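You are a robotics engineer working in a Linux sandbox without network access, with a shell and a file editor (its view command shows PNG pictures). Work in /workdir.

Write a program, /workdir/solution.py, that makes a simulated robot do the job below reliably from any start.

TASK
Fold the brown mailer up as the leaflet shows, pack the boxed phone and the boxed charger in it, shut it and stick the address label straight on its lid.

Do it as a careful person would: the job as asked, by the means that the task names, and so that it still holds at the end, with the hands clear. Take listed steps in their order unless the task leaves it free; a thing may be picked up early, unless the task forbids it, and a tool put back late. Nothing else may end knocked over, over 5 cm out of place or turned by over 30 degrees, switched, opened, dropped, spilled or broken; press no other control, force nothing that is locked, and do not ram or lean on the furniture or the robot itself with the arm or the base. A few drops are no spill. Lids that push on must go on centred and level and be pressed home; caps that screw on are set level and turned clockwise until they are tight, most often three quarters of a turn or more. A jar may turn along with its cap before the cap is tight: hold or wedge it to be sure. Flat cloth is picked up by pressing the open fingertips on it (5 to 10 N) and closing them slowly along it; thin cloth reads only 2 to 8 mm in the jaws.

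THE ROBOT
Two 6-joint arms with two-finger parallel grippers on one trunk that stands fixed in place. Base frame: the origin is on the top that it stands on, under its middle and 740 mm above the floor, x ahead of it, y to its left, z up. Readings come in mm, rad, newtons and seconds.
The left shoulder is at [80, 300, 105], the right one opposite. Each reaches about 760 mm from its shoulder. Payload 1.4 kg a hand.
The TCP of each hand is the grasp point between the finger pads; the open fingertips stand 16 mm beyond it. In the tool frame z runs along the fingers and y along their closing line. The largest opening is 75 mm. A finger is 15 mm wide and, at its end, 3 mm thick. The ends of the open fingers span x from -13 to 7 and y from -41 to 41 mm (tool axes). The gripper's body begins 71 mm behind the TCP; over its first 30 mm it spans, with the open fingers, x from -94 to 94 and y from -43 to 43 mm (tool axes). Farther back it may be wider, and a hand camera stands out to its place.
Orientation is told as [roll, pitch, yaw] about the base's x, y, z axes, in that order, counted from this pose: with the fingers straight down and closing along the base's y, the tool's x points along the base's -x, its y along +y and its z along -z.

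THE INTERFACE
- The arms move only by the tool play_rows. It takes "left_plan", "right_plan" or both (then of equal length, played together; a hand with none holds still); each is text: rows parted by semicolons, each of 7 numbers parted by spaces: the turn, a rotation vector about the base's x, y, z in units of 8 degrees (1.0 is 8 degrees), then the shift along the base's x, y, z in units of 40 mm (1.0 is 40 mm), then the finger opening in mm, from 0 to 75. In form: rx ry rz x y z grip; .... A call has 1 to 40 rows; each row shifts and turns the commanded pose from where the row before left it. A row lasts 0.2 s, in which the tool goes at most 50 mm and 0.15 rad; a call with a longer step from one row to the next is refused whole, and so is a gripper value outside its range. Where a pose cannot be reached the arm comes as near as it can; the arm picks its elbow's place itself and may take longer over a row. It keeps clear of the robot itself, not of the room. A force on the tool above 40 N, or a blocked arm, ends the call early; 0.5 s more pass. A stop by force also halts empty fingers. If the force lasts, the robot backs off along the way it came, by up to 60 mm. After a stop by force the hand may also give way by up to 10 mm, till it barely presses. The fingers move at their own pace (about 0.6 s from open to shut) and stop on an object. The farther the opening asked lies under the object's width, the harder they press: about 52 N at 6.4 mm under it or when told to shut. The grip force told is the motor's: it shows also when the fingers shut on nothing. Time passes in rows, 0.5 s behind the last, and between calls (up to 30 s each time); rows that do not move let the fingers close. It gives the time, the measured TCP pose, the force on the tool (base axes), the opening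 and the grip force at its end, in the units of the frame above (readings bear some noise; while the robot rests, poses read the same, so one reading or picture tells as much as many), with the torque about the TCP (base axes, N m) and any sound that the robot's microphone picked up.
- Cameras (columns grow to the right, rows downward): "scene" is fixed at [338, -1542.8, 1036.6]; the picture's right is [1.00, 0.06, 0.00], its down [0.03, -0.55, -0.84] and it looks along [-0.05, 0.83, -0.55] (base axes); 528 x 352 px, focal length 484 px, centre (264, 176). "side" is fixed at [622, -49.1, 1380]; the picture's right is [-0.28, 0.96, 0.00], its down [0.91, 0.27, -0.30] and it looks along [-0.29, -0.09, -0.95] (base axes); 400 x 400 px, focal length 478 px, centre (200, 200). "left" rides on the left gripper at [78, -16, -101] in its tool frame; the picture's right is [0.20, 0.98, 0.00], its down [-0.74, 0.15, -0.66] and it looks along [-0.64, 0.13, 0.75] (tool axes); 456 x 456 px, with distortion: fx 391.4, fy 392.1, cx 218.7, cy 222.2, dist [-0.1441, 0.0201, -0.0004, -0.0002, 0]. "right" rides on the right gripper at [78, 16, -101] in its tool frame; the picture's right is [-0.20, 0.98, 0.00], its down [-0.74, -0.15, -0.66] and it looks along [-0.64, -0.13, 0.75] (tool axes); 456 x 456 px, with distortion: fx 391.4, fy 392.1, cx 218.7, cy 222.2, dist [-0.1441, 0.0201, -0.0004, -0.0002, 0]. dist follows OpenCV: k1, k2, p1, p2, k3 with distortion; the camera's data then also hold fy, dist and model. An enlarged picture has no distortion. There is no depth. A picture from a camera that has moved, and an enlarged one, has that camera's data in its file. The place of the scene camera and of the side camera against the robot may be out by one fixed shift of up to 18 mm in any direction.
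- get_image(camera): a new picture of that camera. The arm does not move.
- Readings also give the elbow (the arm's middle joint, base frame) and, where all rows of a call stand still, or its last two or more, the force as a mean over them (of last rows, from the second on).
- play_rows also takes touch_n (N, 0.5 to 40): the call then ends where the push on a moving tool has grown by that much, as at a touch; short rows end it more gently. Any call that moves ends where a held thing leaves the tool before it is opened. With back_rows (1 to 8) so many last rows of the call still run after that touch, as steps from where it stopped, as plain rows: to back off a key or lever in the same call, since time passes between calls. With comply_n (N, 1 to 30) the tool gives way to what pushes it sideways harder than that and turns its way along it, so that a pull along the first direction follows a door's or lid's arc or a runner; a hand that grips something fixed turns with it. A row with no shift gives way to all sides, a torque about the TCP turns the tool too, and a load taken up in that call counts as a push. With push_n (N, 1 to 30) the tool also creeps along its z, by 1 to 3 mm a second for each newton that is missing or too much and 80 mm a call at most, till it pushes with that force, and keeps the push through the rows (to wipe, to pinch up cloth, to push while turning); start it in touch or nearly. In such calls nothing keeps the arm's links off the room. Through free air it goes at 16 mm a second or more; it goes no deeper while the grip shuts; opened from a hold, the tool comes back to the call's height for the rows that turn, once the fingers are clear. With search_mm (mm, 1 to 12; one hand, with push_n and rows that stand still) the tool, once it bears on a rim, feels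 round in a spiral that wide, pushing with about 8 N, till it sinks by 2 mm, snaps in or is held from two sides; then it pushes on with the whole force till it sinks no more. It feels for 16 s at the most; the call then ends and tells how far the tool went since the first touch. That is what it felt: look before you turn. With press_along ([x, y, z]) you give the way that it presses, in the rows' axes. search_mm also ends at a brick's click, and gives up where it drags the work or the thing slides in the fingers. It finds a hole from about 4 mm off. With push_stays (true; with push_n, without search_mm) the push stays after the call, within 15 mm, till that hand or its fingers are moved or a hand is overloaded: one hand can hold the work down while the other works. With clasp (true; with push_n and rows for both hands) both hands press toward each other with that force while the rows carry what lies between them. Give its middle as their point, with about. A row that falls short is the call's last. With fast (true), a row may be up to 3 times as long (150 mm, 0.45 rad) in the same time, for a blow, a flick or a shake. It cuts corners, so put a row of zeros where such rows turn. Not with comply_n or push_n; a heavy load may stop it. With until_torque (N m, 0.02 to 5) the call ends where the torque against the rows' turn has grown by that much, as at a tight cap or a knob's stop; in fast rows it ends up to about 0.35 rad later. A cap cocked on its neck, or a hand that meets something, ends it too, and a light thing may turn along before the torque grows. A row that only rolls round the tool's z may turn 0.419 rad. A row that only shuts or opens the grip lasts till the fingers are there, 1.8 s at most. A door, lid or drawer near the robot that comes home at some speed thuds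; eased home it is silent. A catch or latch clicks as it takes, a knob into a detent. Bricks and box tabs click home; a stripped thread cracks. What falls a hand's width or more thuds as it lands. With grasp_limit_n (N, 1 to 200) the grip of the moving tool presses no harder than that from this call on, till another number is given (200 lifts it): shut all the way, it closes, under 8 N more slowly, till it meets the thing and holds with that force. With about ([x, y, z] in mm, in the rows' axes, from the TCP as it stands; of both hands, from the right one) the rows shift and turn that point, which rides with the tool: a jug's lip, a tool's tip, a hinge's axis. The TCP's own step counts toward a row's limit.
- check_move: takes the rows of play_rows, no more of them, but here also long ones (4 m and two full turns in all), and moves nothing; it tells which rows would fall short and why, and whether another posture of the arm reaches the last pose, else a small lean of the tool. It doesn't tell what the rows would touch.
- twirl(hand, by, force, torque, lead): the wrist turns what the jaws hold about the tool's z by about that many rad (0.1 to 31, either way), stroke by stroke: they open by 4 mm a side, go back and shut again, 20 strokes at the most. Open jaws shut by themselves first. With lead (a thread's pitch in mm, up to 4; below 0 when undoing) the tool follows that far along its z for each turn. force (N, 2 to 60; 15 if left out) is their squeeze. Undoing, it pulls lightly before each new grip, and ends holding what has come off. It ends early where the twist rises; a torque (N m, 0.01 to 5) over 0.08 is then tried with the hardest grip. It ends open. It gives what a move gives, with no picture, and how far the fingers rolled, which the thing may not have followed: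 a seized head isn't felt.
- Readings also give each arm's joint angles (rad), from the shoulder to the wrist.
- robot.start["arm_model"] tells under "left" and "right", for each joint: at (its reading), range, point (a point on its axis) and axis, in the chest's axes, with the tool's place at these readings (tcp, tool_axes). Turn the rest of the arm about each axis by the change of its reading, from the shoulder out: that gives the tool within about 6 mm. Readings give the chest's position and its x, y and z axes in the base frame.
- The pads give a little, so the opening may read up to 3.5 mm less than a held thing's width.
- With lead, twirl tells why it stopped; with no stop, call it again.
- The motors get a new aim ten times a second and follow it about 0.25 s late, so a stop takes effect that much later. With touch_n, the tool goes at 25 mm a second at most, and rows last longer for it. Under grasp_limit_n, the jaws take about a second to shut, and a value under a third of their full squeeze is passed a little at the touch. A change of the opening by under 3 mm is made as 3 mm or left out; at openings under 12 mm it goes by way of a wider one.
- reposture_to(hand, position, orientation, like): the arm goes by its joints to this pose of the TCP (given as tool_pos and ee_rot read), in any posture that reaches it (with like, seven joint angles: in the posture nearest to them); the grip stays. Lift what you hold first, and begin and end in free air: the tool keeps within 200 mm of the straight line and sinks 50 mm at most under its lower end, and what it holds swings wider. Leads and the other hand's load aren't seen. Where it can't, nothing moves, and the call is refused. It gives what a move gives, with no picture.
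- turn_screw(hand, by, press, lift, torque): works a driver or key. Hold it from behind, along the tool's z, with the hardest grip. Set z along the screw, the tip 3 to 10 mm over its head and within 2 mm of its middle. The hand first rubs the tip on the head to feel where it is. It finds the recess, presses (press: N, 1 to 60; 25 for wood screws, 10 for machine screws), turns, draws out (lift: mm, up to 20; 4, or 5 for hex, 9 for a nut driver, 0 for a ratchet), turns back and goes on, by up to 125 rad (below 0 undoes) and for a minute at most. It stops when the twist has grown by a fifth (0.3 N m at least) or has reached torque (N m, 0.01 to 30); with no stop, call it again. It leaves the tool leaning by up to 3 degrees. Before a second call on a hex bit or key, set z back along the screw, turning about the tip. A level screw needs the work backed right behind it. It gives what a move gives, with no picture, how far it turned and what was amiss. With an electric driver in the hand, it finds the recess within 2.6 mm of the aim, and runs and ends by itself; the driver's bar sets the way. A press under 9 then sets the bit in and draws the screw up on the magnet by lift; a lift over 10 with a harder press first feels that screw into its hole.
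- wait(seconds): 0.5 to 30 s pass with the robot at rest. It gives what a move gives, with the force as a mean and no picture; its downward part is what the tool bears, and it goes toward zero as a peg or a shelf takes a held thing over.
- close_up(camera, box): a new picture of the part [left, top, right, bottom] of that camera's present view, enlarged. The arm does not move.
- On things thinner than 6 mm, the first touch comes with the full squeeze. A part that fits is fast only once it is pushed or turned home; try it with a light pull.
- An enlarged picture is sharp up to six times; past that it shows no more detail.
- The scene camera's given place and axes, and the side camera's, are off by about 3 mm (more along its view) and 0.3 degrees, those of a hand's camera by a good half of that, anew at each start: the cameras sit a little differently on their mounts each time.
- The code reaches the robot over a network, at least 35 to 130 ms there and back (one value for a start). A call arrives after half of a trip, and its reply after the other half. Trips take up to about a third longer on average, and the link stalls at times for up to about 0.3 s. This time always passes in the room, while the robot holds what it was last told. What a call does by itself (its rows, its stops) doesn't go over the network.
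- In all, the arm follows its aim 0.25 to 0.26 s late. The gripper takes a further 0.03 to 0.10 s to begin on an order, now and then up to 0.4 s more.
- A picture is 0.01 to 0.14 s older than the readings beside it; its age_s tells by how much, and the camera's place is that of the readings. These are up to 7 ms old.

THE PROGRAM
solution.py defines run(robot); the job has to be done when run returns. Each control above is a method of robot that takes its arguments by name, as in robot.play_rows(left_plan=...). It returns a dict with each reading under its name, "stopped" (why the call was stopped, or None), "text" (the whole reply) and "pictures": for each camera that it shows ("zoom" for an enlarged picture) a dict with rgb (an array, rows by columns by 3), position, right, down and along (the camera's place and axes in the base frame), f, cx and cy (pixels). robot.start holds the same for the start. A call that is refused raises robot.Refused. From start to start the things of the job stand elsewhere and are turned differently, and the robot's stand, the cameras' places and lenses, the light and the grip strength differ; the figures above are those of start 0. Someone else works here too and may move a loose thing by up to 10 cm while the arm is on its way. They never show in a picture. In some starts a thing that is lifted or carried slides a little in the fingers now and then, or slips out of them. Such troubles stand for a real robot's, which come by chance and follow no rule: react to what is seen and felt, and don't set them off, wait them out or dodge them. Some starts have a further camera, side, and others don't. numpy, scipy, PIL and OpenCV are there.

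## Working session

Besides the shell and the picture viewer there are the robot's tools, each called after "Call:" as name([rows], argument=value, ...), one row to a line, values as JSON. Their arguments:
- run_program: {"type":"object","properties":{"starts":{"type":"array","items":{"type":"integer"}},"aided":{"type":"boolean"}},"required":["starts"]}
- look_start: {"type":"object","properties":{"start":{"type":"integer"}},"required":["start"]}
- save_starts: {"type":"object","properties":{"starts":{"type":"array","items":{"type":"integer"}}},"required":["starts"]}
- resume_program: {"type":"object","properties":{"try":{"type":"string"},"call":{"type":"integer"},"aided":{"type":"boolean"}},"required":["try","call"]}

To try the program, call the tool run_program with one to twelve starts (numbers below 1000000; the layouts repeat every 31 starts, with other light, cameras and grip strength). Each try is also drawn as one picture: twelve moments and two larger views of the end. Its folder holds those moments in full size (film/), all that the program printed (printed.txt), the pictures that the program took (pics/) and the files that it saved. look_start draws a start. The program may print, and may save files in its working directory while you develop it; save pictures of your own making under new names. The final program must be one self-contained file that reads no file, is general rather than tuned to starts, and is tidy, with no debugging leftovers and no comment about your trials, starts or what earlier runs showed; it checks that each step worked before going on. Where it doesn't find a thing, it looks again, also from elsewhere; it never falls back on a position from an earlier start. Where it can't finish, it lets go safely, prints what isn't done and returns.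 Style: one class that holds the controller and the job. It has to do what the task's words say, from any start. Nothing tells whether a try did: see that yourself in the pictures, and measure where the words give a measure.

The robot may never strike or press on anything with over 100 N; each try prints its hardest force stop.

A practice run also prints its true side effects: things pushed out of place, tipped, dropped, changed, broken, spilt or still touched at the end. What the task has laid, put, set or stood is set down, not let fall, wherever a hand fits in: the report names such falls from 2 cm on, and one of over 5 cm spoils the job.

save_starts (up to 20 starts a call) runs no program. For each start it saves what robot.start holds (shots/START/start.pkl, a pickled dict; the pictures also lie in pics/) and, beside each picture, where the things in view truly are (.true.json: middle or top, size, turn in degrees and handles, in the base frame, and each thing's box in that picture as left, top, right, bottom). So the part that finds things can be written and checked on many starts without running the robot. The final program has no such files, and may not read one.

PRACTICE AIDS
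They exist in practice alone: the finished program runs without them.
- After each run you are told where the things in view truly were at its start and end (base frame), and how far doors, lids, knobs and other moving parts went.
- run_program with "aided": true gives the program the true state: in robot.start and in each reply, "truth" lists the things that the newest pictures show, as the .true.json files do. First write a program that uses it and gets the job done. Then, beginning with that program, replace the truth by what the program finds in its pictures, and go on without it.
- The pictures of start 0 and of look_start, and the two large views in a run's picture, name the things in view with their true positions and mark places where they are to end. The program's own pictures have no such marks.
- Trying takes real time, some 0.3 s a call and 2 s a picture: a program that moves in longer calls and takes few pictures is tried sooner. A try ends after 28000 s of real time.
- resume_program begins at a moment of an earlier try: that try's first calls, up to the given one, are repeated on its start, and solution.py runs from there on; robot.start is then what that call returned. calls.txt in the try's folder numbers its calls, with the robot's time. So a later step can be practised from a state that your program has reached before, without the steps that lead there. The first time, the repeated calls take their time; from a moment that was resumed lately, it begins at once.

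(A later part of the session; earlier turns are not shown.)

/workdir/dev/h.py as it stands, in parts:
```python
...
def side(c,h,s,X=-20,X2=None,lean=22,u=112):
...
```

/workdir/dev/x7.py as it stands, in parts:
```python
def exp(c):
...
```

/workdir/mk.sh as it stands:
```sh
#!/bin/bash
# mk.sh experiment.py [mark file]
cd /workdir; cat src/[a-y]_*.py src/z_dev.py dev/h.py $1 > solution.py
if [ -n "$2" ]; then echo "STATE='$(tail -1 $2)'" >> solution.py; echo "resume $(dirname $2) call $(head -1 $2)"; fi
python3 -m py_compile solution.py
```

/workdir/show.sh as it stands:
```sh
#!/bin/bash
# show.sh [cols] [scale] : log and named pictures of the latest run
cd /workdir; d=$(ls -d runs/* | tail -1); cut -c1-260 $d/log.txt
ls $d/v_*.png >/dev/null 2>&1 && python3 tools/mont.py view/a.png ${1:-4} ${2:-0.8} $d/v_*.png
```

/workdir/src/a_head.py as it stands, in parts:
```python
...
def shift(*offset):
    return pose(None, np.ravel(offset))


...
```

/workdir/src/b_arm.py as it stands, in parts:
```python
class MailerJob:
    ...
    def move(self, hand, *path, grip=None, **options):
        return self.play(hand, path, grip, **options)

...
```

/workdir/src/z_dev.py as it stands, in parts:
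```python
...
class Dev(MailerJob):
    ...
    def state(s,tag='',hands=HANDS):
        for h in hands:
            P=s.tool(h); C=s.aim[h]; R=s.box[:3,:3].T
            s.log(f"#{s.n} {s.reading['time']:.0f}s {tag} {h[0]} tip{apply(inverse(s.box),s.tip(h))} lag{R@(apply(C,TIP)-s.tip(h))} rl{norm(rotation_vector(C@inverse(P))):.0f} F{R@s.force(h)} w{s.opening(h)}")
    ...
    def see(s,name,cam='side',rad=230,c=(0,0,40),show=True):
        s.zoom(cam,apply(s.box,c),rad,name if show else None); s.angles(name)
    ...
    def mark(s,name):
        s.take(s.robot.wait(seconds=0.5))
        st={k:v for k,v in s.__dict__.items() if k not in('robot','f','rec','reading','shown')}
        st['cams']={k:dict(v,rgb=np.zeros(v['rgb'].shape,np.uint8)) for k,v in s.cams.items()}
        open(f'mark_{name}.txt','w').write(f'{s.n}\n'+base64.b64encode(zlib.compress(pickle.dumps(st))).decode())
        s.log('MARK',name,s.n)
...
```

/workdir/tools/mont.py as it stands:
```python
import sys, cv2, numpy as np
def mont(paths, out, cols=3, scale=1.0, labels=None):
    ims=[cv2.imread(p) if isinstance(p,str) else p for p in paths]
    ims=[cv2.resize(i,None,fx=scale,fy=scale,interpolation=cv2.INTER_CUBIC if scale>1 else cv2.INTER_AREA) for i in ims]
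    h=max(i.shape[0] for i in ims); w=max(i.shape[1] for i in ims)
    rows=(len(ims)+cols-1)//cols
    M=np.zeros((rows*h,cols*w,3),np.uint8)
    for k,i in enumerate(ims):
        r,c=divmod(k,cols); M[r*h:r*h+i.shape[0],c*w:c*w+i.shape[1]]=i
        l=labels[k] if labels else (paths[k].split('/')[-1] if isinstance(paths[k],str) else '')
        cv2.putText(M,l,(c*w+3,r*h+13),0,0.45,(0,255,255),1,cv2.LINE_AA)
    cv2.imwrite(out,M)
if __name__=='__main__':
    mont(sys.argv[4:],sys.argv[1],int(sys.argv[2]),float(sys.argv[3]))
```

```bash
cd /workdir && cat src/c_plan.py src/z_dev.py dev/h.py
```

```text
    # ---------------------------------------------------------------- keeping clear

    def balls(self, hand, target, joints, opening):
        """The hand and its arm as balls; the first four are the ends of the fingers."""
        finger = FINGER + [0, opening / 2, 0, 0]
        fingers = np.stack([finger, finger * [1, -1, 1, 1]], 1).reshape(-1, 4)
        balls = np.vstack([fingers, PALM, vec(*HAND_CAMERA) * [1, 1 if hand == 'right' else -1, 1, 1]])
        balls[:, :3] = apply(target, balls[:, :3])
        arm = self.arms[hand]
        lift, bend, pitch = np.exp(-1j * np.cumsum((joints - arm['at'])[1:4]))
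        shoulder, elbow, knuckle, wrist = arm['plane']
        upper, fore = (elbow - shoulder) * lift, (knuckle - elbow) * bend
        spots = np.r_[shoulder + upper * np.linspace(0.4, 1, 4), shoulder + upper + fore * np.linspace(0.2, 1, 5),
                      shoulder + upper + fore + (wrist - knuckle + vec(0, 62)) * pitch]
        heading = joints[0] * arm['axis'][0, 2]
        links = np.c_[arm['point'][0, :2] + np.outer(spots.real, [np.cos(heading), np.sin(heading)]), spots.imag,
                      np.full(len(spots), 40.0)]
        return np.vstack([balls, links])

    def balls_now(self, hand):
        return self.balls(hand, self.tool(hand), self.joints(hand), self.opening(hand))

    def surroundings(self, box=None, folds=None, skip=()):
        """The table, the robot's pole, the things on the table and the mailer's panels, as blocks."""
        box, folds = self.box if box is None else box, {**self.folds, **(folds or {})}
        world = np.eye(4)
        blocks = [block(world, (-500, -1500, -60), (self.edge, 1500, 0)), block(world, (-50, -50, 0), (50, 50, 900)),
                  block(world, (-500, -1500, 0), (-60, 1500, 500)), block(world, (-500, 620, 0), (1500, 900, 900))]
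        blocks += [block(frame, size * [-0.5, -0.5, 0], size * [0.5, 0.5, 1])
                   for name, (frame, size) in self.things.items() if name not in skip]
        for name, (*_, outline) in PANELS.items():
            if name not in skip:
                low, high = np.min(outline, 0), np.max(outline, 0)
                high[0] -= 25 * (name[0] == 'wing')
                blocks.append(block(box @ panel_pose(name, folds), (*low, 0), (*high, CARD)))
        return np.array([frame for frame, _ in blocks]), np.array([half for _, half in blocks])

    def clearances(self, hand, target, joints, blocks, opening, other):
        """How far each ball of an arm is from the blocks, and how far the arm is from the other one."""
        balls = self.balls(hand, target, joints, opening)
        if other is None:
            return gaps(balls, blocks), np.inf
        apart = np.linalg.norm(balls[:, None, :3] - other[:, :3], axis=2) - balls[:, 3:] - other[:, 3]
        return gaps(balls, blocks), min(apart[22:, 22:].min() - 22, apart.min())

    def trouble(self, hand, target, blocks, opening=0.0, other=None, margin=6.0):
        """Zero where the arm reaches a pose with room to spare, and the greater the less it does."""
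        joints, room = self.solve(hand, target)
        gap, apart = self.clearances(hand, target, joints, blocks, opening, other)
        return max(0.0, 4 - room) ** 2 + (np.maximum(0, margin - gap[4:]) ** 2).sum() / 4 + max(0.0, 8 - apart) ** 2 / 8

    def reach(self, hand, place, axes, give, blocks, point=TIP, also=(), **limits):
        """The pose that puts a point of the tool at a place, turned from the wished axes no more than it must be.

        `give` holds the turns about the tool's axes that count as little; `also` are shifts to be reached as well.
        Returns the pose, its trouble, and how far it departs from the wish.
        """
        give = np.asarray(give, float)

        def posed(change):
            return tip_pose(axes @ rotation(change), place, point)

        def trouble(change):
            target = posed(change)
            return sum(self.trouble(hand, shift(offset) @ target, blocks, **limits) for offset in [(0, 0, 0), *also])

        def departure(change):
            return ((change / np.maximum(give, 1e-6)) ** 2).sum()

        change, _ = descend(lambda change: trouble(change) + departure(change), np.minimum(give, 20))
        return posed(change), trouble(change), departure(change)

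    def route(self, hand, first, last, blocks, other, opening):
        """Poses through free air from one pose to another, along which every joint turns evenly; None if none."""
        weight, limits = np.degrees(vec(7, 7, 6, 4, 3.5, 2)), self.arms[hand]['range']
        ends = [np.clip(self.solve(hand, end)[0], *limits.T) for end in (first, last)]

        def steps(a, b, size):
            count = int(norm((b - a) * weight) / size) + 1
            return [a + (b - a) * (i + 1) / count for i in range(count)]

        def clearance(joints):
            gap, apart = self.clearances(hand, self.forward(hand, joints), joints, blocks, opening, other)
            return min(gap.min(), apart + 8)

        def free(a, b, margin):
            between_them = steps(a, b, 18)
            return all(clearance(q) >= min(margin, *(gap - 2 + 0.1 * norm((q - end) * weight)
                                                     for gap, end in zip(end_gaps, ends)))
                       for q in between_them[::-4] + between_them)

        def sample():
            raised = shift(*self.random.normal(0, 60, 2), self.random.uniform(0, 220)) @ between(
                first, last, np.clip(self.random.uniform(-0.3, 1.3), 0, 1))
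            spread = self.random.normal(0, self.random.choice([0.1, 0.3, 0.6]), 6)
            return np.clip(self.solve(hand, raised)[0] + spread, limits[:, 0] + 0.07, limits[:, 1] - 0.07)

        def search(margin, tries):
            if free(*ends, margin):
                return ends
            trees = [[[end]] for end in ends]
            for _ in range(tries):
                joints, reached = sample(), []
                for tree in trees:
                    way = min(tree, key=lambda way: norm((way[-1] - joints) * weight))
                    for stop in (joints, steps(way[-1], joints, 120)[0]):
                        if free(way[-1], stop, margin):
                            tree.append(way + [stop])
                            reached += [tree[-1]] * (stop is joints)
                            break
                if len(reached) == 2:
                    return shorten(reached[0] + reached[1][-2::-1], margin)
            return None

        def shorten(way, margin):
            for _ in range(3):
                way = way[:1] + [q for a, b in zip(way, way[1:]) for q in steps(a, b, 90)]
                short, k = way[:1], 0
                while k < len(way) - 1:
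                    k = next(n for n in range(len(way) - 1, k, -1) if n == k + 1 or free(way[k], way[n], margin))
                    short.append(way[k])
                way = short[::-1]
            return way[::-1]

        end_gaps = [clearance(end) for end in ends]
        way = search(24, 150) or search(12, 300) or search(4, 400)
        return way and [self.forward(hand, q) for a, b in zip(way, way[1:]) for q in steps(a, b, 42)][:-1] + [last]

    def travel(self, hand, goal, grip=None, skip=()):
        """Move a hand through free air and make up for what the arm falls short."""
        self.anchor(hand)
        opening = self.grip[hand] if grip is None else grip
        path = self.route(hand, self.aim[hand], goal, self.surroundings(skip=skip), self.balls_now(OTHER[hand]), opening)
        done = bool(path) and self.move(hand, *path, grip=grip, step=45)
        self.anchor(hand)
        if done and norm(self.tip(hand) - apply(goal, TIP)) > 2.5:
            done = self.move(hand, goal)
        return done

import pickle, base64, traceback, zlib
np.set_printoptions(precision=1, suppress=True, linewidth=200)
SKIP=('left_','right_','time','chest','right joints','left joints','hardest press','stops so far')
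OFF={13:([0.5,-0.9,-0.7,0.15,1.8,-0.7],[0.08,-1.68,0.1,-1.01,-0.57,2.53])}
NAMES={'front wall':'front','back wall':'back','lid':'lid','tuck flap':'flap'}
for w,s_ in(('left',-1),('right',1)):
    NAMES.update({w+' front ear':('front ear',s_),w+' back ear':('back ear',s_),w+' outer wall':('outer',s_),w+' wall top':('rim',s_),w+' inner wall':('inner',s_)})
def short(k): return k if isinstance(k,str) else ''.join(w[0] for w in k[0].split())+'+-'[k[1]<0]
def proj(p,X):
    Y=(np.asarray(X,float)-p['position'])@np.array([p['right'],p['down'],p['along']]).T
    return np.array([p['f']*Y[0]/Y[2]+p['cx'],p['f']*Y[1]/Y[2]+p['cy']])
class Dev(MailerJob):
    def __init__(s,robot):
        s.f=open('log.txt','w'); s.rec=[]; s.n=0; s.truth={}; s.cams=dict(robot.start.get('pictures',{})); s.shown=0
        st=None
        if 'STATE' in globals():
            st=pickle.loads(zlib.decompress(base64.b64decode(STATE)))
            s.__dict__.update(st); s.robot=robot; s.reading=robot.start
        else: MailerJob.__init__(s,robot)
        s.note(robot.start)
    def log(s,*a): print(*a,file=s.f,flush=True)
    def note(s,r):
        for t in r.get('truth',[]) or []: s.truth[t['name'].replace('brown mailer ','')]=dict(t,at=r.get('time',s.reading['time']))
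    def take(s,r):
        s.n+=1; s.note(r); s.reading=r
        extra=[l for l in r['text'].split('\n') if not l.startswith(SKIP) and 'changed by as much' not in l and l.strip()]
        if extra: s.log('   >>',' | '.join(extra)[:230])
    def command(s,h,M):
        q,room=s.solve(h,M)
        if room<s.__dict__.get('_worst',0): s._worst=room; s._wq=(h,np.degrees(q).round())
        return MailerJob.command(s,h,M)
    def play(s,h,path,grip=None,tag=None,**kw):
        s._worst=0; ok=MailerJob.play(s,h,path,grip,**kw)
        if s._worst<0: s.log('   !! limit',round(s._worst,1),*s._wq)
        if tag: s.state(tag,[h])
        return ok
    def state(s,tag='',hands=HANDS):
        for h in hands:
            P=s.tool(h); C=s.aim[h]; R=s.box[:3,:3].T
            s.log(f"#{s.n} {s.reading['time']:.0f}s {tag} {h[0]} tip{apply(inverse(s.box),s.tip(h))} lag{R@(apply(C,TIP)-s.tip(h))} rl{norm(rotation_vector(C@inverse(P))):.0f} F{R@s.force(h)} w{s.opening(h)}")
    def keep(s,p,cam,name):
        s.rec.append(dict(cam=cam,name=name,pic=p,n=s.n,r={k:v for k,v in s.reading.items() if k not in('pictures','text','truth')},truth=dict(s.truth),box=s.box.copy(),folds=dict(s.folds)))
        if name: s.shown+=1; cv2.imwrite(f'v_{s.shown:02d}_{name}.png',p['rgb'][:,:,::-1])
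    def pic(s,cam,name=None):
        r=s.robot.get_image(camera=cam); s.n+=1; s.note(r); p=s.cams[cam]=r['pictures'][cam]; s.keep(p,cam,name); return p
    def zoom(s,cam,c,rad,name=None):
        p=s.cams[cam]; H,W=p['rgb'].shape[:2]
        u,v=proj(p,c); w=min(H/2,p['f']*rad/norm(np.array(c)-p['position'])); wx=w*W/H
        u=np.clip(u,wx,W-wx); v=np.clip(v,w,H-w)
        r=s.robot.close_up(camera=cam,box=[int(max(0,u-wx)),int(max(0,v-w)),int(min(W,u+wx)),int(min(H,v+w))]); s.n+=1; s.note(r)
        z=r['pictures']['zoom']; s.keep(z,cam+'_zoom',name); return z
    def true_box(s):
        m=s.truth['brown mailer']; y=yaw_of(s.box)
        return flat_pose(m['centre'][0],m['centre'][1],y+wrap(m['yaw']-90-y,180))
    def angles(s,tag=''):
        m=s.truth['brown mailer']; now=max(t['at'] for t in s.truth.values())
        for k,t in s.truth.items():
            if 'now' in t and k not in NAMES:
                NAMES[k]=('wing',-1 if 'left' in k else 1) if 'left' in k or 'right' in k else 'flap'
        s.log(f'  T#{s.n}',tag,np.array(m['centre']),round(yaw_of(s.true_box())),m['tilt'],' '.join(f"{short(NAMES[k])}={t['now']:.0f}{'?' if t['at']<now-1 else ''}" for k,t in sorted(s.truth.items()) if 'now' in t and abs(t['now'] or 0)>1))
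    def see(s,name,cam='side',rad=230,c=(0,0,40),show=True):
        s.zoom(cam,apply(s.box,c),rad,name if show else None); s.angles(name)
    def sync(s,**guess):
        if 'dry' in vars(type(s.robot)) and s.n>0: return
        s.box=s.true_box()
        for k,t in s.truth.items():
            if 'now' in t and k in NAMES: s.folds[NAMES[k]]=t['now']
    def route(s,h,*a,**k):
        path=MailerJob.route(s,h,*a,**k)
        if path is None: raise RuntimeError('no route '+h)
        return path
    def mark(s,name):
        s.take(s.robot.wait(seconds=0.5))
        st={k:v for k,v in s.__dict__.items() if k not in('robot','f','rec','reading','shown')}
        st['cams']={k:dict(v,rgb=np.zeros(v['rgb'].shape,np.uint8)) for k,v in s.cams.items()}
        open(f'mark_{name}.txt','w').write(f'{s.n}\n'+base64.b64encode(zlib.compress(pickle.dumps(st))).decode())
        s.log('MARK',name,s.n)
def run(robot):
    c=Dev(robot)
    try: exp(c)
    except Exception: c.log(traceback.format_exc())
    finally: pickle.dump(c.rec,open('rec.pkl','wb'))
def setup(c,k=13,edge=398):
    if k in OFF: c.joint_offset={'left':np.array(OFF[k][0]),'right':np.array(OFF[k][1])}
    c.anchor(*HANDS); c.sync(); c.edge=edge
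    for n,m in(('feeder','label feeder'),('phone','boxed phone'),('charger','boxed charger')):
        if m in c.truth: t=c.truth[m]; c.things[n]=(flat_pose(*t['centre'][:2],t['yaw']),np.array(t['size']))
def up(P,z): return shift(0,0,z)@P
def plan(c,h,stops,opening=0,point=TIP,tag='',skip=(),other=True,**kw):
    "stops: (place in box frame, axes in box frame, give, folds)"
    out=[]; info=[]
    for p,R,give,folds in stops:
        P,t,d=c.reach(h,apply(c.box,p),c.box[:3,:3]@R,give,c.surroundings(folds=folds,skip=skip),point,opening=opening,other=c.balls_now(OTHER[h]) if other else None,**kw)
        out.append(P); info.append(f'{t:.0f}/{d:.1f}')
    c.log('  plan',tag,h[0],' '.join(info)); return out
def hold(c,h,p,R,force=20,grip=50,give=(10,15,30),other=False):
    P,=plan(c,h,[([*p,CARD+4],R,give,{})],grip,tag='hold',also=[(0,0,25)],other=other)
    c.travel(h,up(P,25),grip); c.move(h,P); c.move(h,rest=9,push_n=force,press_along=[0,0,-1],push_stays=True,tag='hold')
def rise(c,h,z=30,grip=None):
    c.anchor(h); c.nudge(h,[0,0,z],step=12,grip=grip); c.anchor(h)
def away(c,h):
    s=1 if h=='left' else -1
    c.travel(h,tip_pose(tool_axes(180,20),[330,s*330,170]))
def grab_wall(c,h,Y,side,lean=10,depth=28):
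    a=c.folds['front']
    P,=plan(c,h,[([66.4+(63-depth)*cos(a),Y,64.5-depth],tool_axes(90*side,lean),(0,20,0),{})],40,tag='grab',skip=['front'],also=[(0,0,45)])
    c.travel(h,up(P,45),40); c.move(h,P,step=10); c.move(h,grip=0,tag='grabbed')
def carry(c,h,boxes,lift=7,side=1,lean=10):
    G=inverse(c.box)@c.aim[h]; W=[]
    for B in boxes: W.append(up(B@G,lift))
    c.move(h,up(c.aim[h],lift),step=5); c.move(h,*W,step=10); c.move(h,boxes[-1]@G,step=4,tag='carried'); c.box=boxes[-1]
def carry2(c,h,goal,Y,side,lean,depth=28):
    a=c.folds['front']; G=tip_pose(tool_axes(90*side,lean),[66.4+(63-depth)*cos(a),Y,64.5-depth])
    c.log('  carry trouble',[round(c.trouble(h,between(c.box,goal,t)@G,c.surroundings(between(c.box,goal,t),skip=['front']),0,c.balls_now(OTHER[h]))) for t in(0,.5,1)])
    P=c.box@G; c.travel(h,up(P,45),40); c.move(h,P,step=10); c.move(h,grip=0)
    c.move(h,up(P,7),step=5); c.move(h,*[up(between(c.box,goal,t)@G,7) for t in(.25,.5,.75,1)],step=10); c.move(h,goal@G,step=4); c.box=goal
    c.move(h,grip=30); rise(c,h,50)
def side_axes(s,phi,lean): return rotation([-s*phi,0,0])@tool_axes(0,lean)
def ear(c,h,s,f,last=145,phi=40,lean=20,show=True):
    n=('front ear' if f>0 else 'back ear',s); g=(10,15,20)
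    at=lambda e,r=42,hh=38,off=4:apply(panel_pose(n,{**c.folds,n:e}),[f*(66.4+hh),s*(104.8+r),-off])
    R=side_axes(s,phi,lean)
    W=plan(c,h,[(at(0,60,70,30),R,g,{}),(at(0,off=28),R,g,{})]+[(at(e),R,g,{n:e}) for e in np.linspace(0,last,7)]+[(at(last-70,50,75),R,g,{n:85})],skip=[n],tag=short(n))
    c.travel(h,W[0],0); c.move(h,*W[1:9],step=8,tag='ear'); c.strain(h,W[8],most=15,within=2); c.state('ear',[h]); c.see('ear',rad=170,show=show)
    c.move(h,W[7],W[6],W[9],step=10); c.see('ear off',rad=170,show=False); c.sync()
def ear(c,h,s,f,last=150,lean=20,show=True,secs=0):
    n=('front ear' if f>0 else 'back ear',s); g=(10,15,20)
    at=lambda e,r=50,hh=16,off=4:apply(panel_pose(n,{**c.folds,n:e}),[f*(66.4+hh),s*(104.8+r),-off])
    R=lambda e:side_axes(s,np.interp(e,[60,130],[52,25]),lean)
    W=plan(c,h,[(at(min(0,c.folds[n]),60,60,30),R(0),g,{}),(at(min(0,c.folds[n]),off=25),R(0),g,{})]+[(at(e,hh=np.interp(e,[60,130],[16,24])),R(e),g,{n:e}) for e in np.linspace(0,last,7)]+[(at(last-70,50,75),R(130),g,{n:85})],skip=[n],tag=short(n))
    c.travel(h,W[0],0); c.move(h,*W[1:9],step=8,tag='ear'); c.strain(h,W[8],most=15,within=2); c.state('ear',[h]); c.see('ear',rad=170,show=show)
    if secs: c.take(c.robot.wait(seconds=secs))
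    c.move(h,W[7],W[6],W[9],step=10); c.see('ear off',rad=170,show=False); c.sync()
def things(c):
    for n,m in(('feeder','label feeder'),('phone','boxed phone'),('charger','boxed charger'),('label','address label')):
        if m in c.truth: t=c.truth[m]; c.things[n]=(flat_pose(*t['centre'][:2],t['yaw']),np.array([*t['size'][:2],78 if n=='label' else t['size'][2]]))

def local(c,h): return apply(inverse(c.box),c.tip(h))
def crease(c,h,f,Y,goal=153,secs=10):
    n='front' if f>0 else 'back'; g=(10,10,10); H=lambda r:tool_axes(90,0,-f*r)
    arc=lambda a,r:vec(f*(66.4+r*cos(a)),Y,r*sin(a))
    W=plan(c,h,[([f*125,Y,30],H(56),g,{})]+[(arc(a,44)-[f*8*sin(a),0,0],H(56),g,{}) for a in(65,85,100,115)]+[(arc(a,48)+3*vec(f*sin(a),0,-cos(a))-[f*10,0,0],H(45),g,{}) for a in(130,140)],skip=[n,'lid','flap',('wing',1),('wing',-1),(n+' ear',1),(n+' ear',-1)])
    c.travel(h,W[0],0); c.move(h,*W[1:],step=10,tag='in')
    for k in range(10):
        p=local(c,h); a=np.degrees(np.arctan2(p[2]-1.5,f*p[0]-66.4))
        if a>goal or norm(c.force(h))>28: break
        c.nudge(h,c.box[:3,:3]@vec(-f*0.6,0,-0.8)*np.clip(1.3*(goal+1-a),2,8),step=4)
    c.state(f'polar {a:.0f}',[h]); c.take(c.robot.wait(seconds=secs)); c.see('held',show=False)
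    c.move(h,*W[:0:-1],W[0],step=10); c.see('off',show=False)
def stand_lid(c,h,s,bend=22):
    g=(10,10,15); R=side_axes(s,78,-5); sk=['lid','back',('wing',s),('back ear',s),'flap']
    at=lambda b,l,off:apply(panel_pose('lid',{'back':b,'lid':l}),[-129.3-45,s*72,-off])
    b,l=c.folds['back'],c.folds['lid']
    W=plan(c,h,[(at(b,l,30)+[0,s*110,0],R,g,{}),(at(b,l,25),R,g,{}),(at(90,l,7),R,g,{'back':90}),(at(90,0,7),R,g,{'back':90,'lid':0}),(at(90,bend,7),R,g,{'back':90,'lid':bend})],skip=sk,tag='lid')
    c.travel(h,W[0],0); c.move(h,*W[1:],step=8); c.strain(h,W[-1],most=15,within=2); c.state('lid',[h]); c.see('lid',rad=200)
    c.move(h,W[3],W[2],W[0],step=10); c.see('lid off',show=False); c.sync()
def nudge_front(c,h,s):
    g=(10,15,20); R=side_axes(s,30,25)
    W=plan(c,h,[([105,s*75,75],R,g,{}),([100,s*75,45],R,g,{}),([66,s*75,45],R,g,{})],skip=['front',('front ear',s)],tag='nudge')
    c.travel(h,W[0],0); c.move(h,*W[1:],step=8,tag='nudge'); c.see('nudge',show=False); c.move(h,W[1],W[0],step=10); c.see('nudge off',show=False); c.sync()
def side(c,h,s,X=-20,X2=None,lean=22,u=112):
    g=(0,12,0); sk=[(n,s) for n in('outer','rim','inner','front ear','back ear')]; X2=X if X2 is None else X2
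    R=lambda phi:side_axes(s,phi,lean)
    arc=lambda a,r=103:[X+(X2-X)*min(1,a/50),s*(108.2+r*cos(a)-14*sin(a)*(a<60)),1.5+r*sin(a)]
    W=plan(c,h,[([X,s*265,25],R(54),g,{}),([X,s*260,-12],R(54),g,{}),([X,s*212,-12],R(54),g,{})]+[(arc(a),R(54),g,{}) for a in(10,30,50,70,88)],skip=sk,tag='side')
    c.travel(h,W[0],0); c.move(h,*W[1:],step=8,tag='raised'); c.see('raised',rad=170)
    if c.truth[('left' if s<0 else 'right')+' outer wall']['now']<40: return
    for U,L in(((84,94),(124,54)),((72,78),(u+3,44)),((69,62),(u,40)),((73,48),(u,35)),((82,37),(u,31)),((92,31),(u-1,30))):
        d=np.subtract(L,U); w=norm(d); phi=np.degrees(np.arctan2(-d[1],d[0]))
        P,=plan(c,h,[([X2,s*L[0],L[1]],R(phi),g,{})],w,point=(-3,-s*w/2,16),skip=sk,tag=f'phi {phi:.0f} w {w:.0f}')
        lag=apply(c.aim[h],TIP)-c.tip(h)
        if not c.move(h,shift(0.7*lag)@P,grip=[w],step=5): return
        c.strain(h,P,most=18,within=2,tries=2); c.state('roll',[h]); c.see(f'roll{U[1]}',rad=150)
    P,=plan(c,h,[([X2,s*105,30],R(0),g,{})],10,skip=sk)
    c.move(h,P,grip=0,step=5,rest=3,tag='squeeze'); c.see('squeeze',rad=150)
    c.move(h,grip=30); rise(c,h,60); c.see('off',rad=170)
```

```bash
cd /workdir && cat dev/x1.py dev/x3.py dev/x7.py; cat tools/dry.py tools/off.py
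```

```text
def exp(c):
    setup(c)
    R=tool_axes(110,15); P=c.box@tip_pose(R,[-20,0,7])
    c.travel('left',up(P,25),60); c.move('left',P)
    c.move('left',rest=5,push_n=5); c.nudge('left',[68,0,0],step=4,rest=2,push_n=5,tag='drag'); rise(c,'left',25)
    c.see('drag',show=False); c.sync()
    hold(c,'left',(-30,45),tool_axes(110,30),25,60)
    Y=-45; g=(10,10,10)
    arc=lambda a,r:vec(66.4+r*cos(a),Y,r*sin(a))
    H=tool_axes(180,-35,45)
    W=plan(c,'right',[([160,Y,30],H,g,{}),([150,Y,-15],H,g,{}),([116,Y,-15],H,g,{})]+[(arc(a,48)+[-14*sin(a),0,0],tool_axes(180,-35+a*0.3,45-a*0.1),g,{}) for a in (0,20,40,60,80,100,120)]+[(arc(a,45)+3*vec(sin(a),0,-cos(a)),tool_axes(180,5,30),g,{}) for a in(135,150,165,175)],point=(6,0,16),skip=['front',('front ear',1),('front ear',-1)])
    c.travel('right',W[0],0); c.move('right',*W[1:3],step=8,tag='in'); c.see('in')
    c.move('right',*W[3:7],step=6,tag='60'); c.see('60')
    c.move('right',*W[7:10],step=6,tag='120'); c.see('120')
    for a,P in zip((135,150,165,175),W[10:]):
        c.strain('right',P); c.state(str(a),['right']); c.see(str(a))
    rise(c,'right',30); c.nudge('right',[70,0,40],step=10); c.see('off')
    rise(c,'left',40); c.see('off',show=False); c.sync(); c.mark('front')
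def exp(c):
    rise(c,'left',2); carry(c,'left',[flat_pose(326,100,100)],lift=5)
    c.move('left',grip=30); rise(c,'left',45); c.see('turned',rad=330,show=False); c.sync()
    hold(c,'left',(5,10),tool_axes(90,10,-15),20,0)
    g=(10,10,10); H=tool_axes(90,0,56); Y=-82
    arc=lambda a,r:vec(-66.4-r*cos(a),Y,r*sin(a))
    lid=lambda a,r:vec(-128-r*cos(a),Y+10,10*min(1,a/40)+r*sin(a))
    W=plan(c,'right',[([-345,Y+25,25],H,g,{}),([-340,Y+25,-18],H,g,{}),([-292,Y+25,-18],H,g,{})]+[(lid(a,r),H,g,{}) for a,r in((10,160),(30,148),(50,130),(64,108))]+[([-160,Y,50],H,g,{}),([-150,Y,-14],H,g,{}),([-110,Y,-14],H,g,{})]+[(arc(a,44)+[10*sin(a),0,0],H,g,{}) for a in(25,45,65,85,100,115)]+[(arc(a,46)+3*vec(-sin(a),0,-cos(a)),tool_axes(90,0,45),g,{}) for a in(130,140,146)],skip=['back','lid','flap',('wing',1),('wing',-1),('back ear',1),('back ear',-1)])
    c.travel('right',W[0],0); c.move('right',*W[1:3],step=8,tag='in')
    if not c.move('right',*W[3:9],step=10,tag='down'): return
    c.see('down',c=(-100,0,60),rad=200,show=False)
    ok=c.move('right',W[9],step=6,tag='under'); c.see('under',c=(-100,0,60),rad=200)
    if not ok: return
    c.move('right',*W[10:13],step=6,tag='65'); c.see('65',c=(-100,0,100),rad=200,show=False)
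    c.move('right',*W[13:16],step=6,tag='115'); c.see('115',c=(-50,0,100),rad=200,show=False)
    if c.truth['brown mailer']['tilt']>5 or c.truth['back wall']['now']<60: return
    for a,P in zip((130,140,146),W[16:]):
        c.strain('right',P,most=25); c.state(str(a),['right']); c.see(str(a),c=(-50,0,100),rad=200,show=a==146)
    c.move('right',W[15],W[13],c.box@shift(-90,0,-10)@inverse(c.box)@W[13],step=10); c.see('off',c=(-50,0,100),rad=200); c.see('off','scene',c=(-50,0,100),rad=200,show=False)
    rise(c,'left',60); c.sync(); c.mark('back')
def exp(c):
    c.box=flat_pose(328,101,100); c.folds.update(back=76,lid=-25); things(c)
    hold(c,'left',(30,10),tool_axes(90,10,-12),20,0)
    crease(c,'right',-1,-40)
    c.nudge('right',c.box[:3,0]*-30); rise(c,'left',60); c.see('end',show=False); c.sync(); away(c,'left')
    carry2(c,'right',flat_pose(322,-100,155),60,1,28); c.see('S3',show=False); c.sync()
    hold(c,'right',(25,45),tool_axes(90,18),22,0); c.see('held',show=False); c.sync()
    ear(c,'left',-1,1,show=False); ear(c,'left',-1,-1,show=False); c.mark('ears')
    stand_lid(c,'left',-1); nudge_front(c,'left',-1); c.mark('ready')
    side(c,'left',-1,X=-15,X2=15,lean=25)
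# dry run of solution.py on a perfect, contact-free robot: python3 tools/dry.py START
import sys,os,pickle,json,numpy as np
k=int(sys.argv[1]); G={}; os.makedirs('/tmp/dry',exist_ok=True); os.chdir('/tmp/dry'); exec(open('/workdir/solution.py').read(),G)
from scipy.spatial.transform import Rotation as Rot
class Robot:
    dry=1
    class Refused(Exception): pass
    def __init__(s):
        s.start=pickle.load(open(f'/workdir/shots/{k}/start.pkl','rb')); th={}
        for c in ['scene','side','left','right']:
            for t in json.load(open(f'/workdir/shots/{k}/pics/000_{c}.true.json'))['things']: th[t['name']]=t
        s.j=G['MailerJob'](s); s.P={h:s.j.read_pose(h) for h in G['HANDS']}; s.r=dict(s.start,text='')
        if 'STATE' in G:
            st=pickle.loads(G['zlib'].decompress(G['base64'].b64decode(G['STATE']))); s.P=dict(st['sent']); s.upd(); s.r['time']=1; s.start=dict(s.r)
        else: s.start['truth']=list(th.values())
    def upd(s):
        for h,P in s.P.items():
            q=s.j.solve(h,P)[0]; s.r[h+'_joint angles']=np.insert(q,2,0); s.r[h+'_tool_pos']=P[:3,3].copy(); s.r[h+'_ee_rot']=Rot.from_matrix(P[:3,:3]@G['TOOL_DOWN']).as_euler('xyz')
    def play_rows(s,left_plan=None,right_plan=None,**kw):
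        s.r=dict(s.r)
        for h,p in(('left',left_plan),('right',right_plan)):
            for row in (p.split(';') if p else []):
                v=np.array(row.split(),float); assert np.linalg.norm(v[:3])*8<8.6 and np.linalg.norm(v[3:6])<1.25,row
                s.P[h]=G['pose'](G['rotation'](v[:3]*8)@s.P[h][:3,:3],s.P[h][:3,3]+v[3:6]*40); s.r[h+'_gripper_width']=v[6]
        s.r['time']+=0.5+0.2*len((left_plan or right_plan).split(';')); s.upd(); return s.r
    def wait(s,seconds): return s.r
    def close_up(s,camera,box): return dict(s.r,pictures={'zoom':dict(rgb=np.zeros((9,9,3),np.uint8))})
    def get_image(s,camera): return dict(s.r,pictures={camera:dict(rgb=np.zeros((9,9,3),np.uint8))})
G['run'](Robot())
print(''.join(l for l in open('log.txt') if not l.startswith(('#','  T#','MARK'))))
import glob,pickle,sys,os,json
exec(compile(''.join(open(f).read() for f in sorted(glob.glob('/workdir/src/[a-y]_*.py'))),'SRC','exec'))
np.set_printoptions(precision=1, suppress=True, linewidth=200)
sys.path.insert(0,'/workdir/tools')
from mont import mont
class Fake:
    def __init__(s,k): s.start=pickle.load(open(f'/workdir/shots/{k}/start.pkl','rb'))
def truth(s):
    th={}
    for c in ['scene','side','left','right']:
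        for t in json.load(open(f'/workdir/shots/{s}/pics/000_{c}.true.json'))['things']: th[t['name']]=t
    return th
```

Call:
resume_program(try="runs/024_start13", call=120, aided=true)

```text
start 13: the program ran to its end; ended at 375 s after 82 calls; force stops 0; side effects: post box is still touched; post box left side is still touched; post box left inner is still touched; picture: runs/030_start13/film.png
truly, at the start (base frame, mm): brown mailer middle [262.0, 17.0, 2.0], turned 92.0 degrees; boxed phone middle [286.0, -343.0, 9.0], turned -174.0 degrees; brown mailer inside top [258.0, 16.0, 3.0], turned 92.0 degrees; boxed charger middle [173.0, -410.0, 10.0], turned 87.0 degrees; address label middle [367.0, 341.0, 75.0], turned 83.0 degrees; label feeder middle [330.0, 346.0, 38.0], turned 83.0 degrees; brown mailer right front ear middle [354.0, 155.0, 2.0], turned to -0.0 degrees (shut 90.0, open 0.0); brown mailer right inner wall middle [254.0, 226.0, 2.0], turned to 0.0 degrees (shut 90.0, open 0.0); brown mailer left inner wall middle [270.0, -193.0, 2.0], turned to 0.0 degrees (shut 90.0, open 0.0); brown mailer right wall top middle [255.0, 191.0, 2.0], turned to 0.0 degrees (shut 90.0, open 0.0); brown mailer left front ear middle [364.0, -115.0, 2.0], turned to -0.0 degrees (shut 90.0, open 0.0); brown mailer left wall top middle [268.0, -158.0, 2.0], turned to 0.0 degrees (shut 90.0, open 0.0); brown mailer right outer wall middle [257.0, 156.0, 2.0], turned to 0.0 degrees (shut 90.0, open 0.0); brown mailer left outer wall middle [267.0, -123.0, 2.0], turned to 0.0 degrees (shut 90.0, open 0.0); brown mailer front wall middle [360.0, 20.0, 2.0], turned to 0.0 degrees (shut 90.0, open 0.0); brown mailer right back ear middle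 [160.0, 148.0, 2.0], turned to 0.0 degrees (shut 90.0, open 0.0)
truly, at the end (base frame, mm): brown mailer middle [316.0, -95.0, 2.0], turned -113.0 degrees; boxed phone middle [297.0, -363.0, 9.0], turned -165.0 degrees; brown mailer inside top [320.0, -97.0, 3.0], turned -113.0 degrees; boxed charger middle [173.0, -410.0, 10.0], turned 87.0 degrees; address label middle [367.0, 341.0, 75.0], turned 83.0 degrees; brown mailer left inner wall middle [354.0, -8.0, 38.0], turned to 107.6 degrees (shut 90.0, open 0.0); brown mailer left front ear middle [321.0, 18.0, 36.0], turned to 89.5 degrees (shut 90.0, open 0.0); brown mailer left outer wall middle [360.0, 5.0, 33.0], turned to 89.3 degrees (shut 90.0, open 0.0); brown mailer left wall top middle [359.0, 2.0, 67.0], turned to 56.7 degrees (shut 90.0, open 0.0); brown mailer left back ear middle [396.0, -15.0, 36.0], turned to 89.5 degrees (shut 90.0, open 0.0); brown mailer front wall middle [251.0, -67.0, 32.0], turned to 82.0 degrees (shut 90.0, open 0.0); brown mailer right outer wall middle [261.0, -223.0, 2.0], turned to 0.4 degrees (shut 90.0, open 0.0); brown mailer right front ear middle [196.0, -190.0, 31.0], turned to -3.8 degrees (shut 90.0, open 0.0); brown mailer back wall middle [381.0, -123.0, 33.0], turned to 82.0 degrees (shut 90.0, open 0.0); brown mailer right wall top middle [247.0, -255.0, 2.0], turned to -0.0 degrees (shut 90.0, open 0.0); brown mailer right back ear middle [335.0, -249.0, 30.0], turned to -15.1 degrees (shut 90.0, open 0.0)
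truly, parts that move: brown mailer right front ear turns from 90 (shut) to 0 (open) degrees: -0 at the start, -3.9 to -0 on the way, -3.8 at the end; brown mailer right inner wall turns from 90 (shut) to 0 (open) degrees: 0 at the start, 0 to 0 on the way, -0 at the end; brown mailer left inner wall turns from 90 (shut) to 0 (open) degrees: 0 at the start, 0 to 107.6 on the way, 107.6 at the end; brown mailer right wall top turns from 90 (shut) to 0 (open) degrees: 0 at the start, 0 to 0 on the way, -0 at the end; brown mailer left front ear turns from 90 (shut) to 0 (open) degrees: -0 at the start, -3.9 to 149.2 on the way, 89.5 at the end; brown mailer left wall top turns from 90 (shut) to 0 (open) degrees: 0 at the start, 0 to 66.2 on the way, 56.7 at the end; brown mailer right outer wall turns from 90 (shut) to 0 (open) degrees: 0 at the start, 0 to 0.8 on the way, 0.4 at the end; brown mailer left outer wall turns from 90 (shut) to 0 (open) degrees: 0 at the start, -0.1 to 91.9 on the way, 89.3 at the end
```

View /workdir/start0/pics/000_side.png

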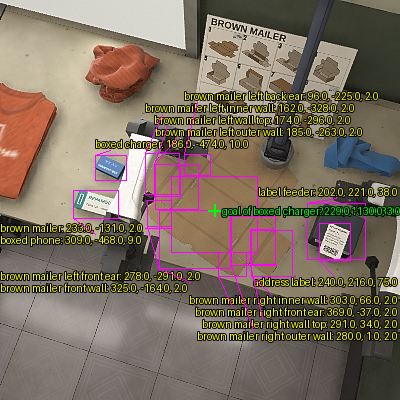

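```bash
cd /workdir && ./show.sh 5 0.8
```

```text
  plan hold l 0/0.0
#123 236s hold l tip[28.8 11.2  3.1] lag[ 1.2 -1.2  3.9] rl0 F[ 4.1  0.6 19.7] w0.0
  plan  r 0/0.0 0/0.0 0/0.0 0/0.0 0/0.0 0/0.0 0/0.0
#125 241s in r tip[-29.8 -37.9  33. ] lag[ 8.2 -2.1  0.1] rl1 F[-8.6  0.7  4.4] w0.0
#128 244s polar 154 r tip[-21.  -36.4  23.8] lag[12.2 -3.6 -7.6] rl2 F[-17.    0.4  15.4] w0.0
  T#130 held [328. 103.   1.] 100 0 back=148 front=83 be-=-34 fe-=-4 w-=1 lid=-59 be+=-34 fe+=-4 flap=-1?
  T#132 off [328. 102.   1.] 100 0 back=81 front=83 be-=-16 fe-=-4 w-=1 lid=-32 be+=-16 fe+=-4 flap=-1
  T#135 end [328. 102.   2.] 100 0 back=81 front=83 be-=-16 fe-=-4 w-=1 lid=-32 be+=-16 fe+=-4 flap=-1
  carry trouble [0, 0, 0]
   !! limit -0.6 right [ 4. 43. 31. 71. 42.  8.]
  T#147 S3 [319. -99.   2.] 154 0 back=75 front=84 be-=-16? fe-=-4 w-=1? lid=-32 be+=-15 fe+=-4 flap=-1?
  plan hold r 0/0.0
#151 291s hold r tip[23.8 44.7  3.6] lag[1.2 0.3 3.4] rl0 F[ 1.5  2.8 21.3] w0.0
  T#152 held [319. -99.   2.] 154 0 back=75 front=84 be-=-16? fe-=-4 w-=1? lid=-32 be+=-15 fe+=-4 flap=-1?
  plan fe- l 0/0.0 0/0.0 0/0.0 0/0.0 0/0.0 0/0.0 0/0.0 0/0.0 0/0.0 0/0.0
#155 301s ear l tip[ 34.2 -65.9  28.9] lag[ 5.3  1.7 -0.2] rl0 F[-0.3 -0.6 -1.8] w0.0
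#156 302s ear l tip[ 39.4 -64.1  29.1] lag[ 5.5  1.5 -0.6] rl1 F[-5.   0.5  0.1] w0.0
  T#157 ear [319. -99.   2.] 154 0 back=75 front=76 be-=-16 fe-=149 w-=1? lid=-32? be+=-15 fe+=-4 flap=-1?
  T#159 ear off [319. -99.   2.] 154 0 back=75 front=75 be-=-16 fe-=77 w-=1? lid=-32? be+=-15 fe+=-4 flap=-1?
  plan be- l 0/0.0 0/0.0 0/0.0 0/0.0 0/0.0 0/0.0 0/0.0 0/0.0 0/0.0 0/0.0
#162 315s ear l tip[-42.6 -65.9  30.7] lag[-1.3  1.7  1.7] rl1 F[ 5.2 -1.3  0.9] w0.0
#163 316s ear l tip[-44.6 -64.1  32.3] lag[-0.5  1.5  1.8] rl1 F[ 5.1 -2.1  0. ] w0.0
  T#164 ear [319. -99.   2.] 154 0 back=73 front=75 be-=152 fe-=77 w-=1 lid=-32 be+=-15? fe+=-4 flap=-1?
  T#166 ear off [319. -99.   2.] 154 0 back=73 front=75 be-=80 fe-=77 w-=1 lid=-32? be+=-15 fe+=-4 flap=-1?
MARK ears 167
  plan lid l 0/9.3 0/1.9 0/1.0 0/0.6 0/0.2
#172 332s lid l tip[-58.1 -72.5 107.3] lag[ 9.4  6.9 12.4] rl5 F[-12.   -5.5  -5.5] w0.0
  T#173 lid [316. -94.   2.] 157 0 back=92 front=75 be-=79 fe-=77 w-=4 lid=5 be+=-15 fe+=-4 flap=-1
  T#175 lid off [316. -94.   2.] 157 0 back=87 front=75 be-=79 fe-=77? w-=4 lid=-6 be+=-15 fe+=-4 flap=-1?
  plan nudge l 0/0.0 0/0.0 0/0.0
   !! limit -4.3 left [20. 46. 21. 84. 32. -8.]
#177 345s nudge l tip[ 76.5 -74.5  44.3] lag[-10.5  -0.5   0.7] rl2 F[ 9.6 -5.3  7.9] w0.0
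  T#178 nudge [316. -94.   2.] 157 0 back=87 front=92 be-=79 fe-=77 w-=4? lid=-6? be+=-15 fe+=-4 flap=-1?
  T#180 nudge off [316. -94.   2.] 157 0 back=87 front=84 be-=79 fe-=77 w-=4? lid=-6 be+=-15 fe+=-4 flap=-1?
MARK ready 181
  plan side l 0/0.0 0/0.0 0/0.4 0/0.0 0/0.0 0/0.0 0/0.0 0/0.0
#183 360s raised l tip[  16.  -112.3  102.1] lag[-1.   0.5  2.4] rl1 F[-3.6 -2.5  0.2] w0.0
  T#184 raised [316. -95.   2.] 156 0 back=81 front=79 be-=89 fe-=89 i-=5 w-=4 o-=87 r-=6 lid=-6? be+=-15? fe+=-4 flap=-1?
  plan phi 45 w 57 l 0/0.0
#187 363s roll l tip[  14.  -104.1   73.3] lag[ 4.5 -4.5 -5.2] rl2 F[-2.8 -0.3  2.7] w57.0
  T#188 roll94 [316. -95.   2.] 156 0 back=81 front=79 be-=96 fe-=94 i-=12 w-=4 o-=91 r-=33 lid=-6? be+=-15? fe+=-4 flap=-1?
  plan phi 38 w 55 l 0/0.0
#189 364s roll l tip[ 15.  -93.8  61.6] lag[ 3.2 -2.8 -4.2] rl2 F[-1.9 -1.   3.8] w54.2
  T#190 roll78 [316. -95.   2.] 156 0 back=81 front=79 be-=100 fe-=98 i-=12 w-=4 o-=92 r-=60 lid=-6? be+=-15? fe+=-4 flap=-1?
  plan phi 27 w 48 l 0/0.0
#192 366s roll l tip[ 14.3 -89.7  52.6] lag[ 3.6 -4.  -6.9] rl2 F[ 0.  -1.4  7.2] w48.4
  T#193 roll62 [316. -95.   2.] 156 0 back=81 front=80 be-=101 fe-=100 i-=32 w-=4? o-=92 r-=66 lid=-6? be+=-15 fe+=-4 flap=-1?
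  plan phi 18 w 41 l 0/0.0
#196 369s roll l tip[ 13.  -92.5  41.1] lag[ 8.6 -3.5 -3.5] rl2 F[ 1.4 -0.5  0.7] w39.5
  T#197 roll48 [316. -95.   2.] 156 0 back=81 front=81 be-=94 fe-=94 i-=68 w-=4? o-=91 r-=60 lid=-6? be+=-15 fe+=-4 flap=-1?
  plan phi 11 w 31 l 0/0.0
#200 373s roll l tip[ 15.5 -97.1  32.9] lag[ 6.8 -2.6 -0.8] rl2 F[-1.9  1.7 -2.4] w31.0
  T#201 roll37 [316. -95.   2.] 156 0 back=82 front=81 be-=89 fe-=89 i-=94 w-=4? o-=88 r-=55 lid=-6? be+=-15 fe+=-4 flap=-1?
  plan phi 3 w 19 l 0/1.6
   >> stopped in row 4 (left hand): the held thing left the tool; the commanded pose is now the measured one
```

View /workdir/view/a.png

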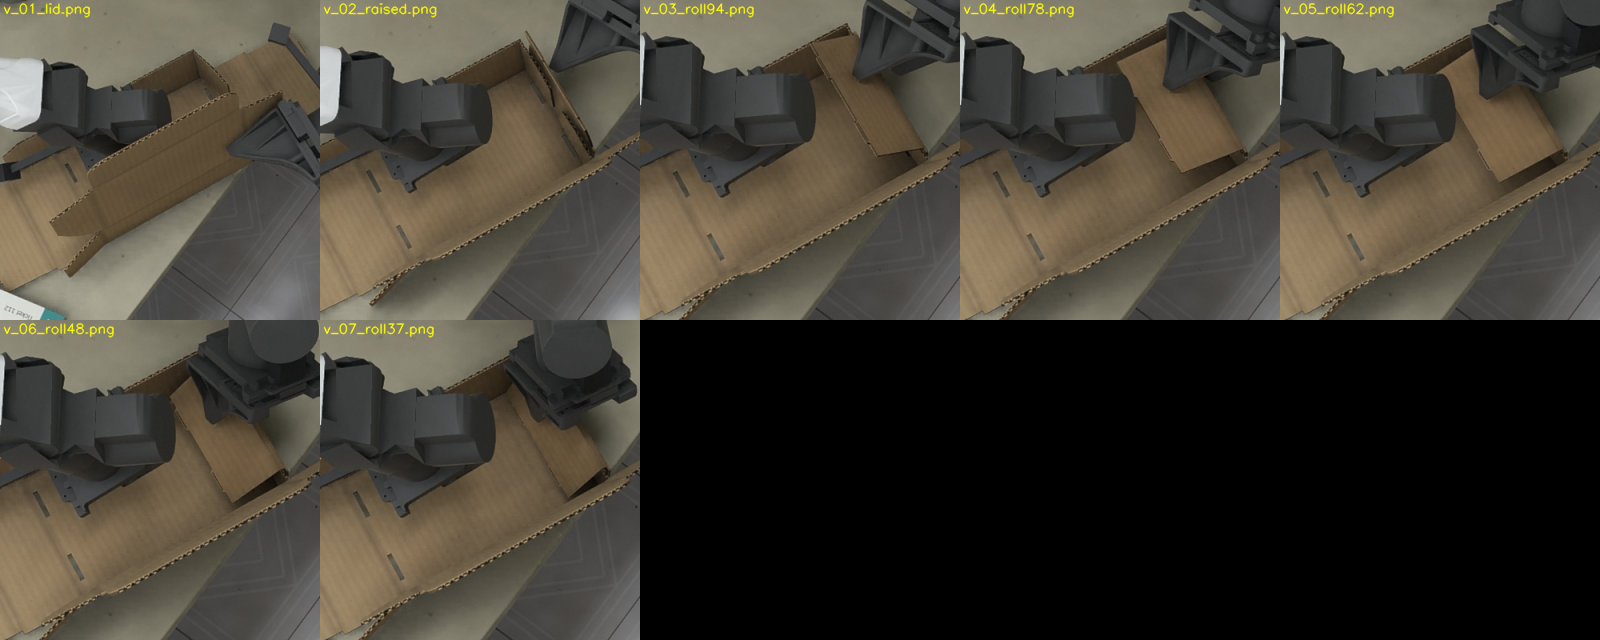

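```bash
cd /workdir && python3 - <<'E'
s=open('dev/h.py').read()
s=s.replace("if not c.move(h,shift(0.7*lag)@P,grip=[w],step=5): return","if not c.move(h,shift(0.7*lag)@P,grip=[w],step=5): c.move(h,P,grip=[w],step=5)")
s=s.replace("c.state('roll',[h]); c.see(f'roll{U[1]}',rad=150)","c.state('roll',[h]); c.see(f'roll{U[1]}',rad=150,show=U[1]<40)")
s=s.replace("""    c.move(h,P,grip=0,step=5,rest=3,tag='squeeze'); c.see('squeeze',rad=150)
""","""    c.mark('rolled')
    if not c.move(h,P,grip=0,step=5,rest=3,tag='squeeze'): c.move(h,P,grip=0,step=5,rest=3,tag='squeeze')
    c.see('squeeze',rad=150)
""")
open('dev/h.py','w').write(s)
open('dev/x8.py','w').write('''def exp(c):
    side(c,'left',-1,X=-15,X2=15,lean=25)
''')
E
./mk.sh dev/x8.py runs/030_start13/mark_ready.txt
```

```text
resume runs/030_start13 call 181
```

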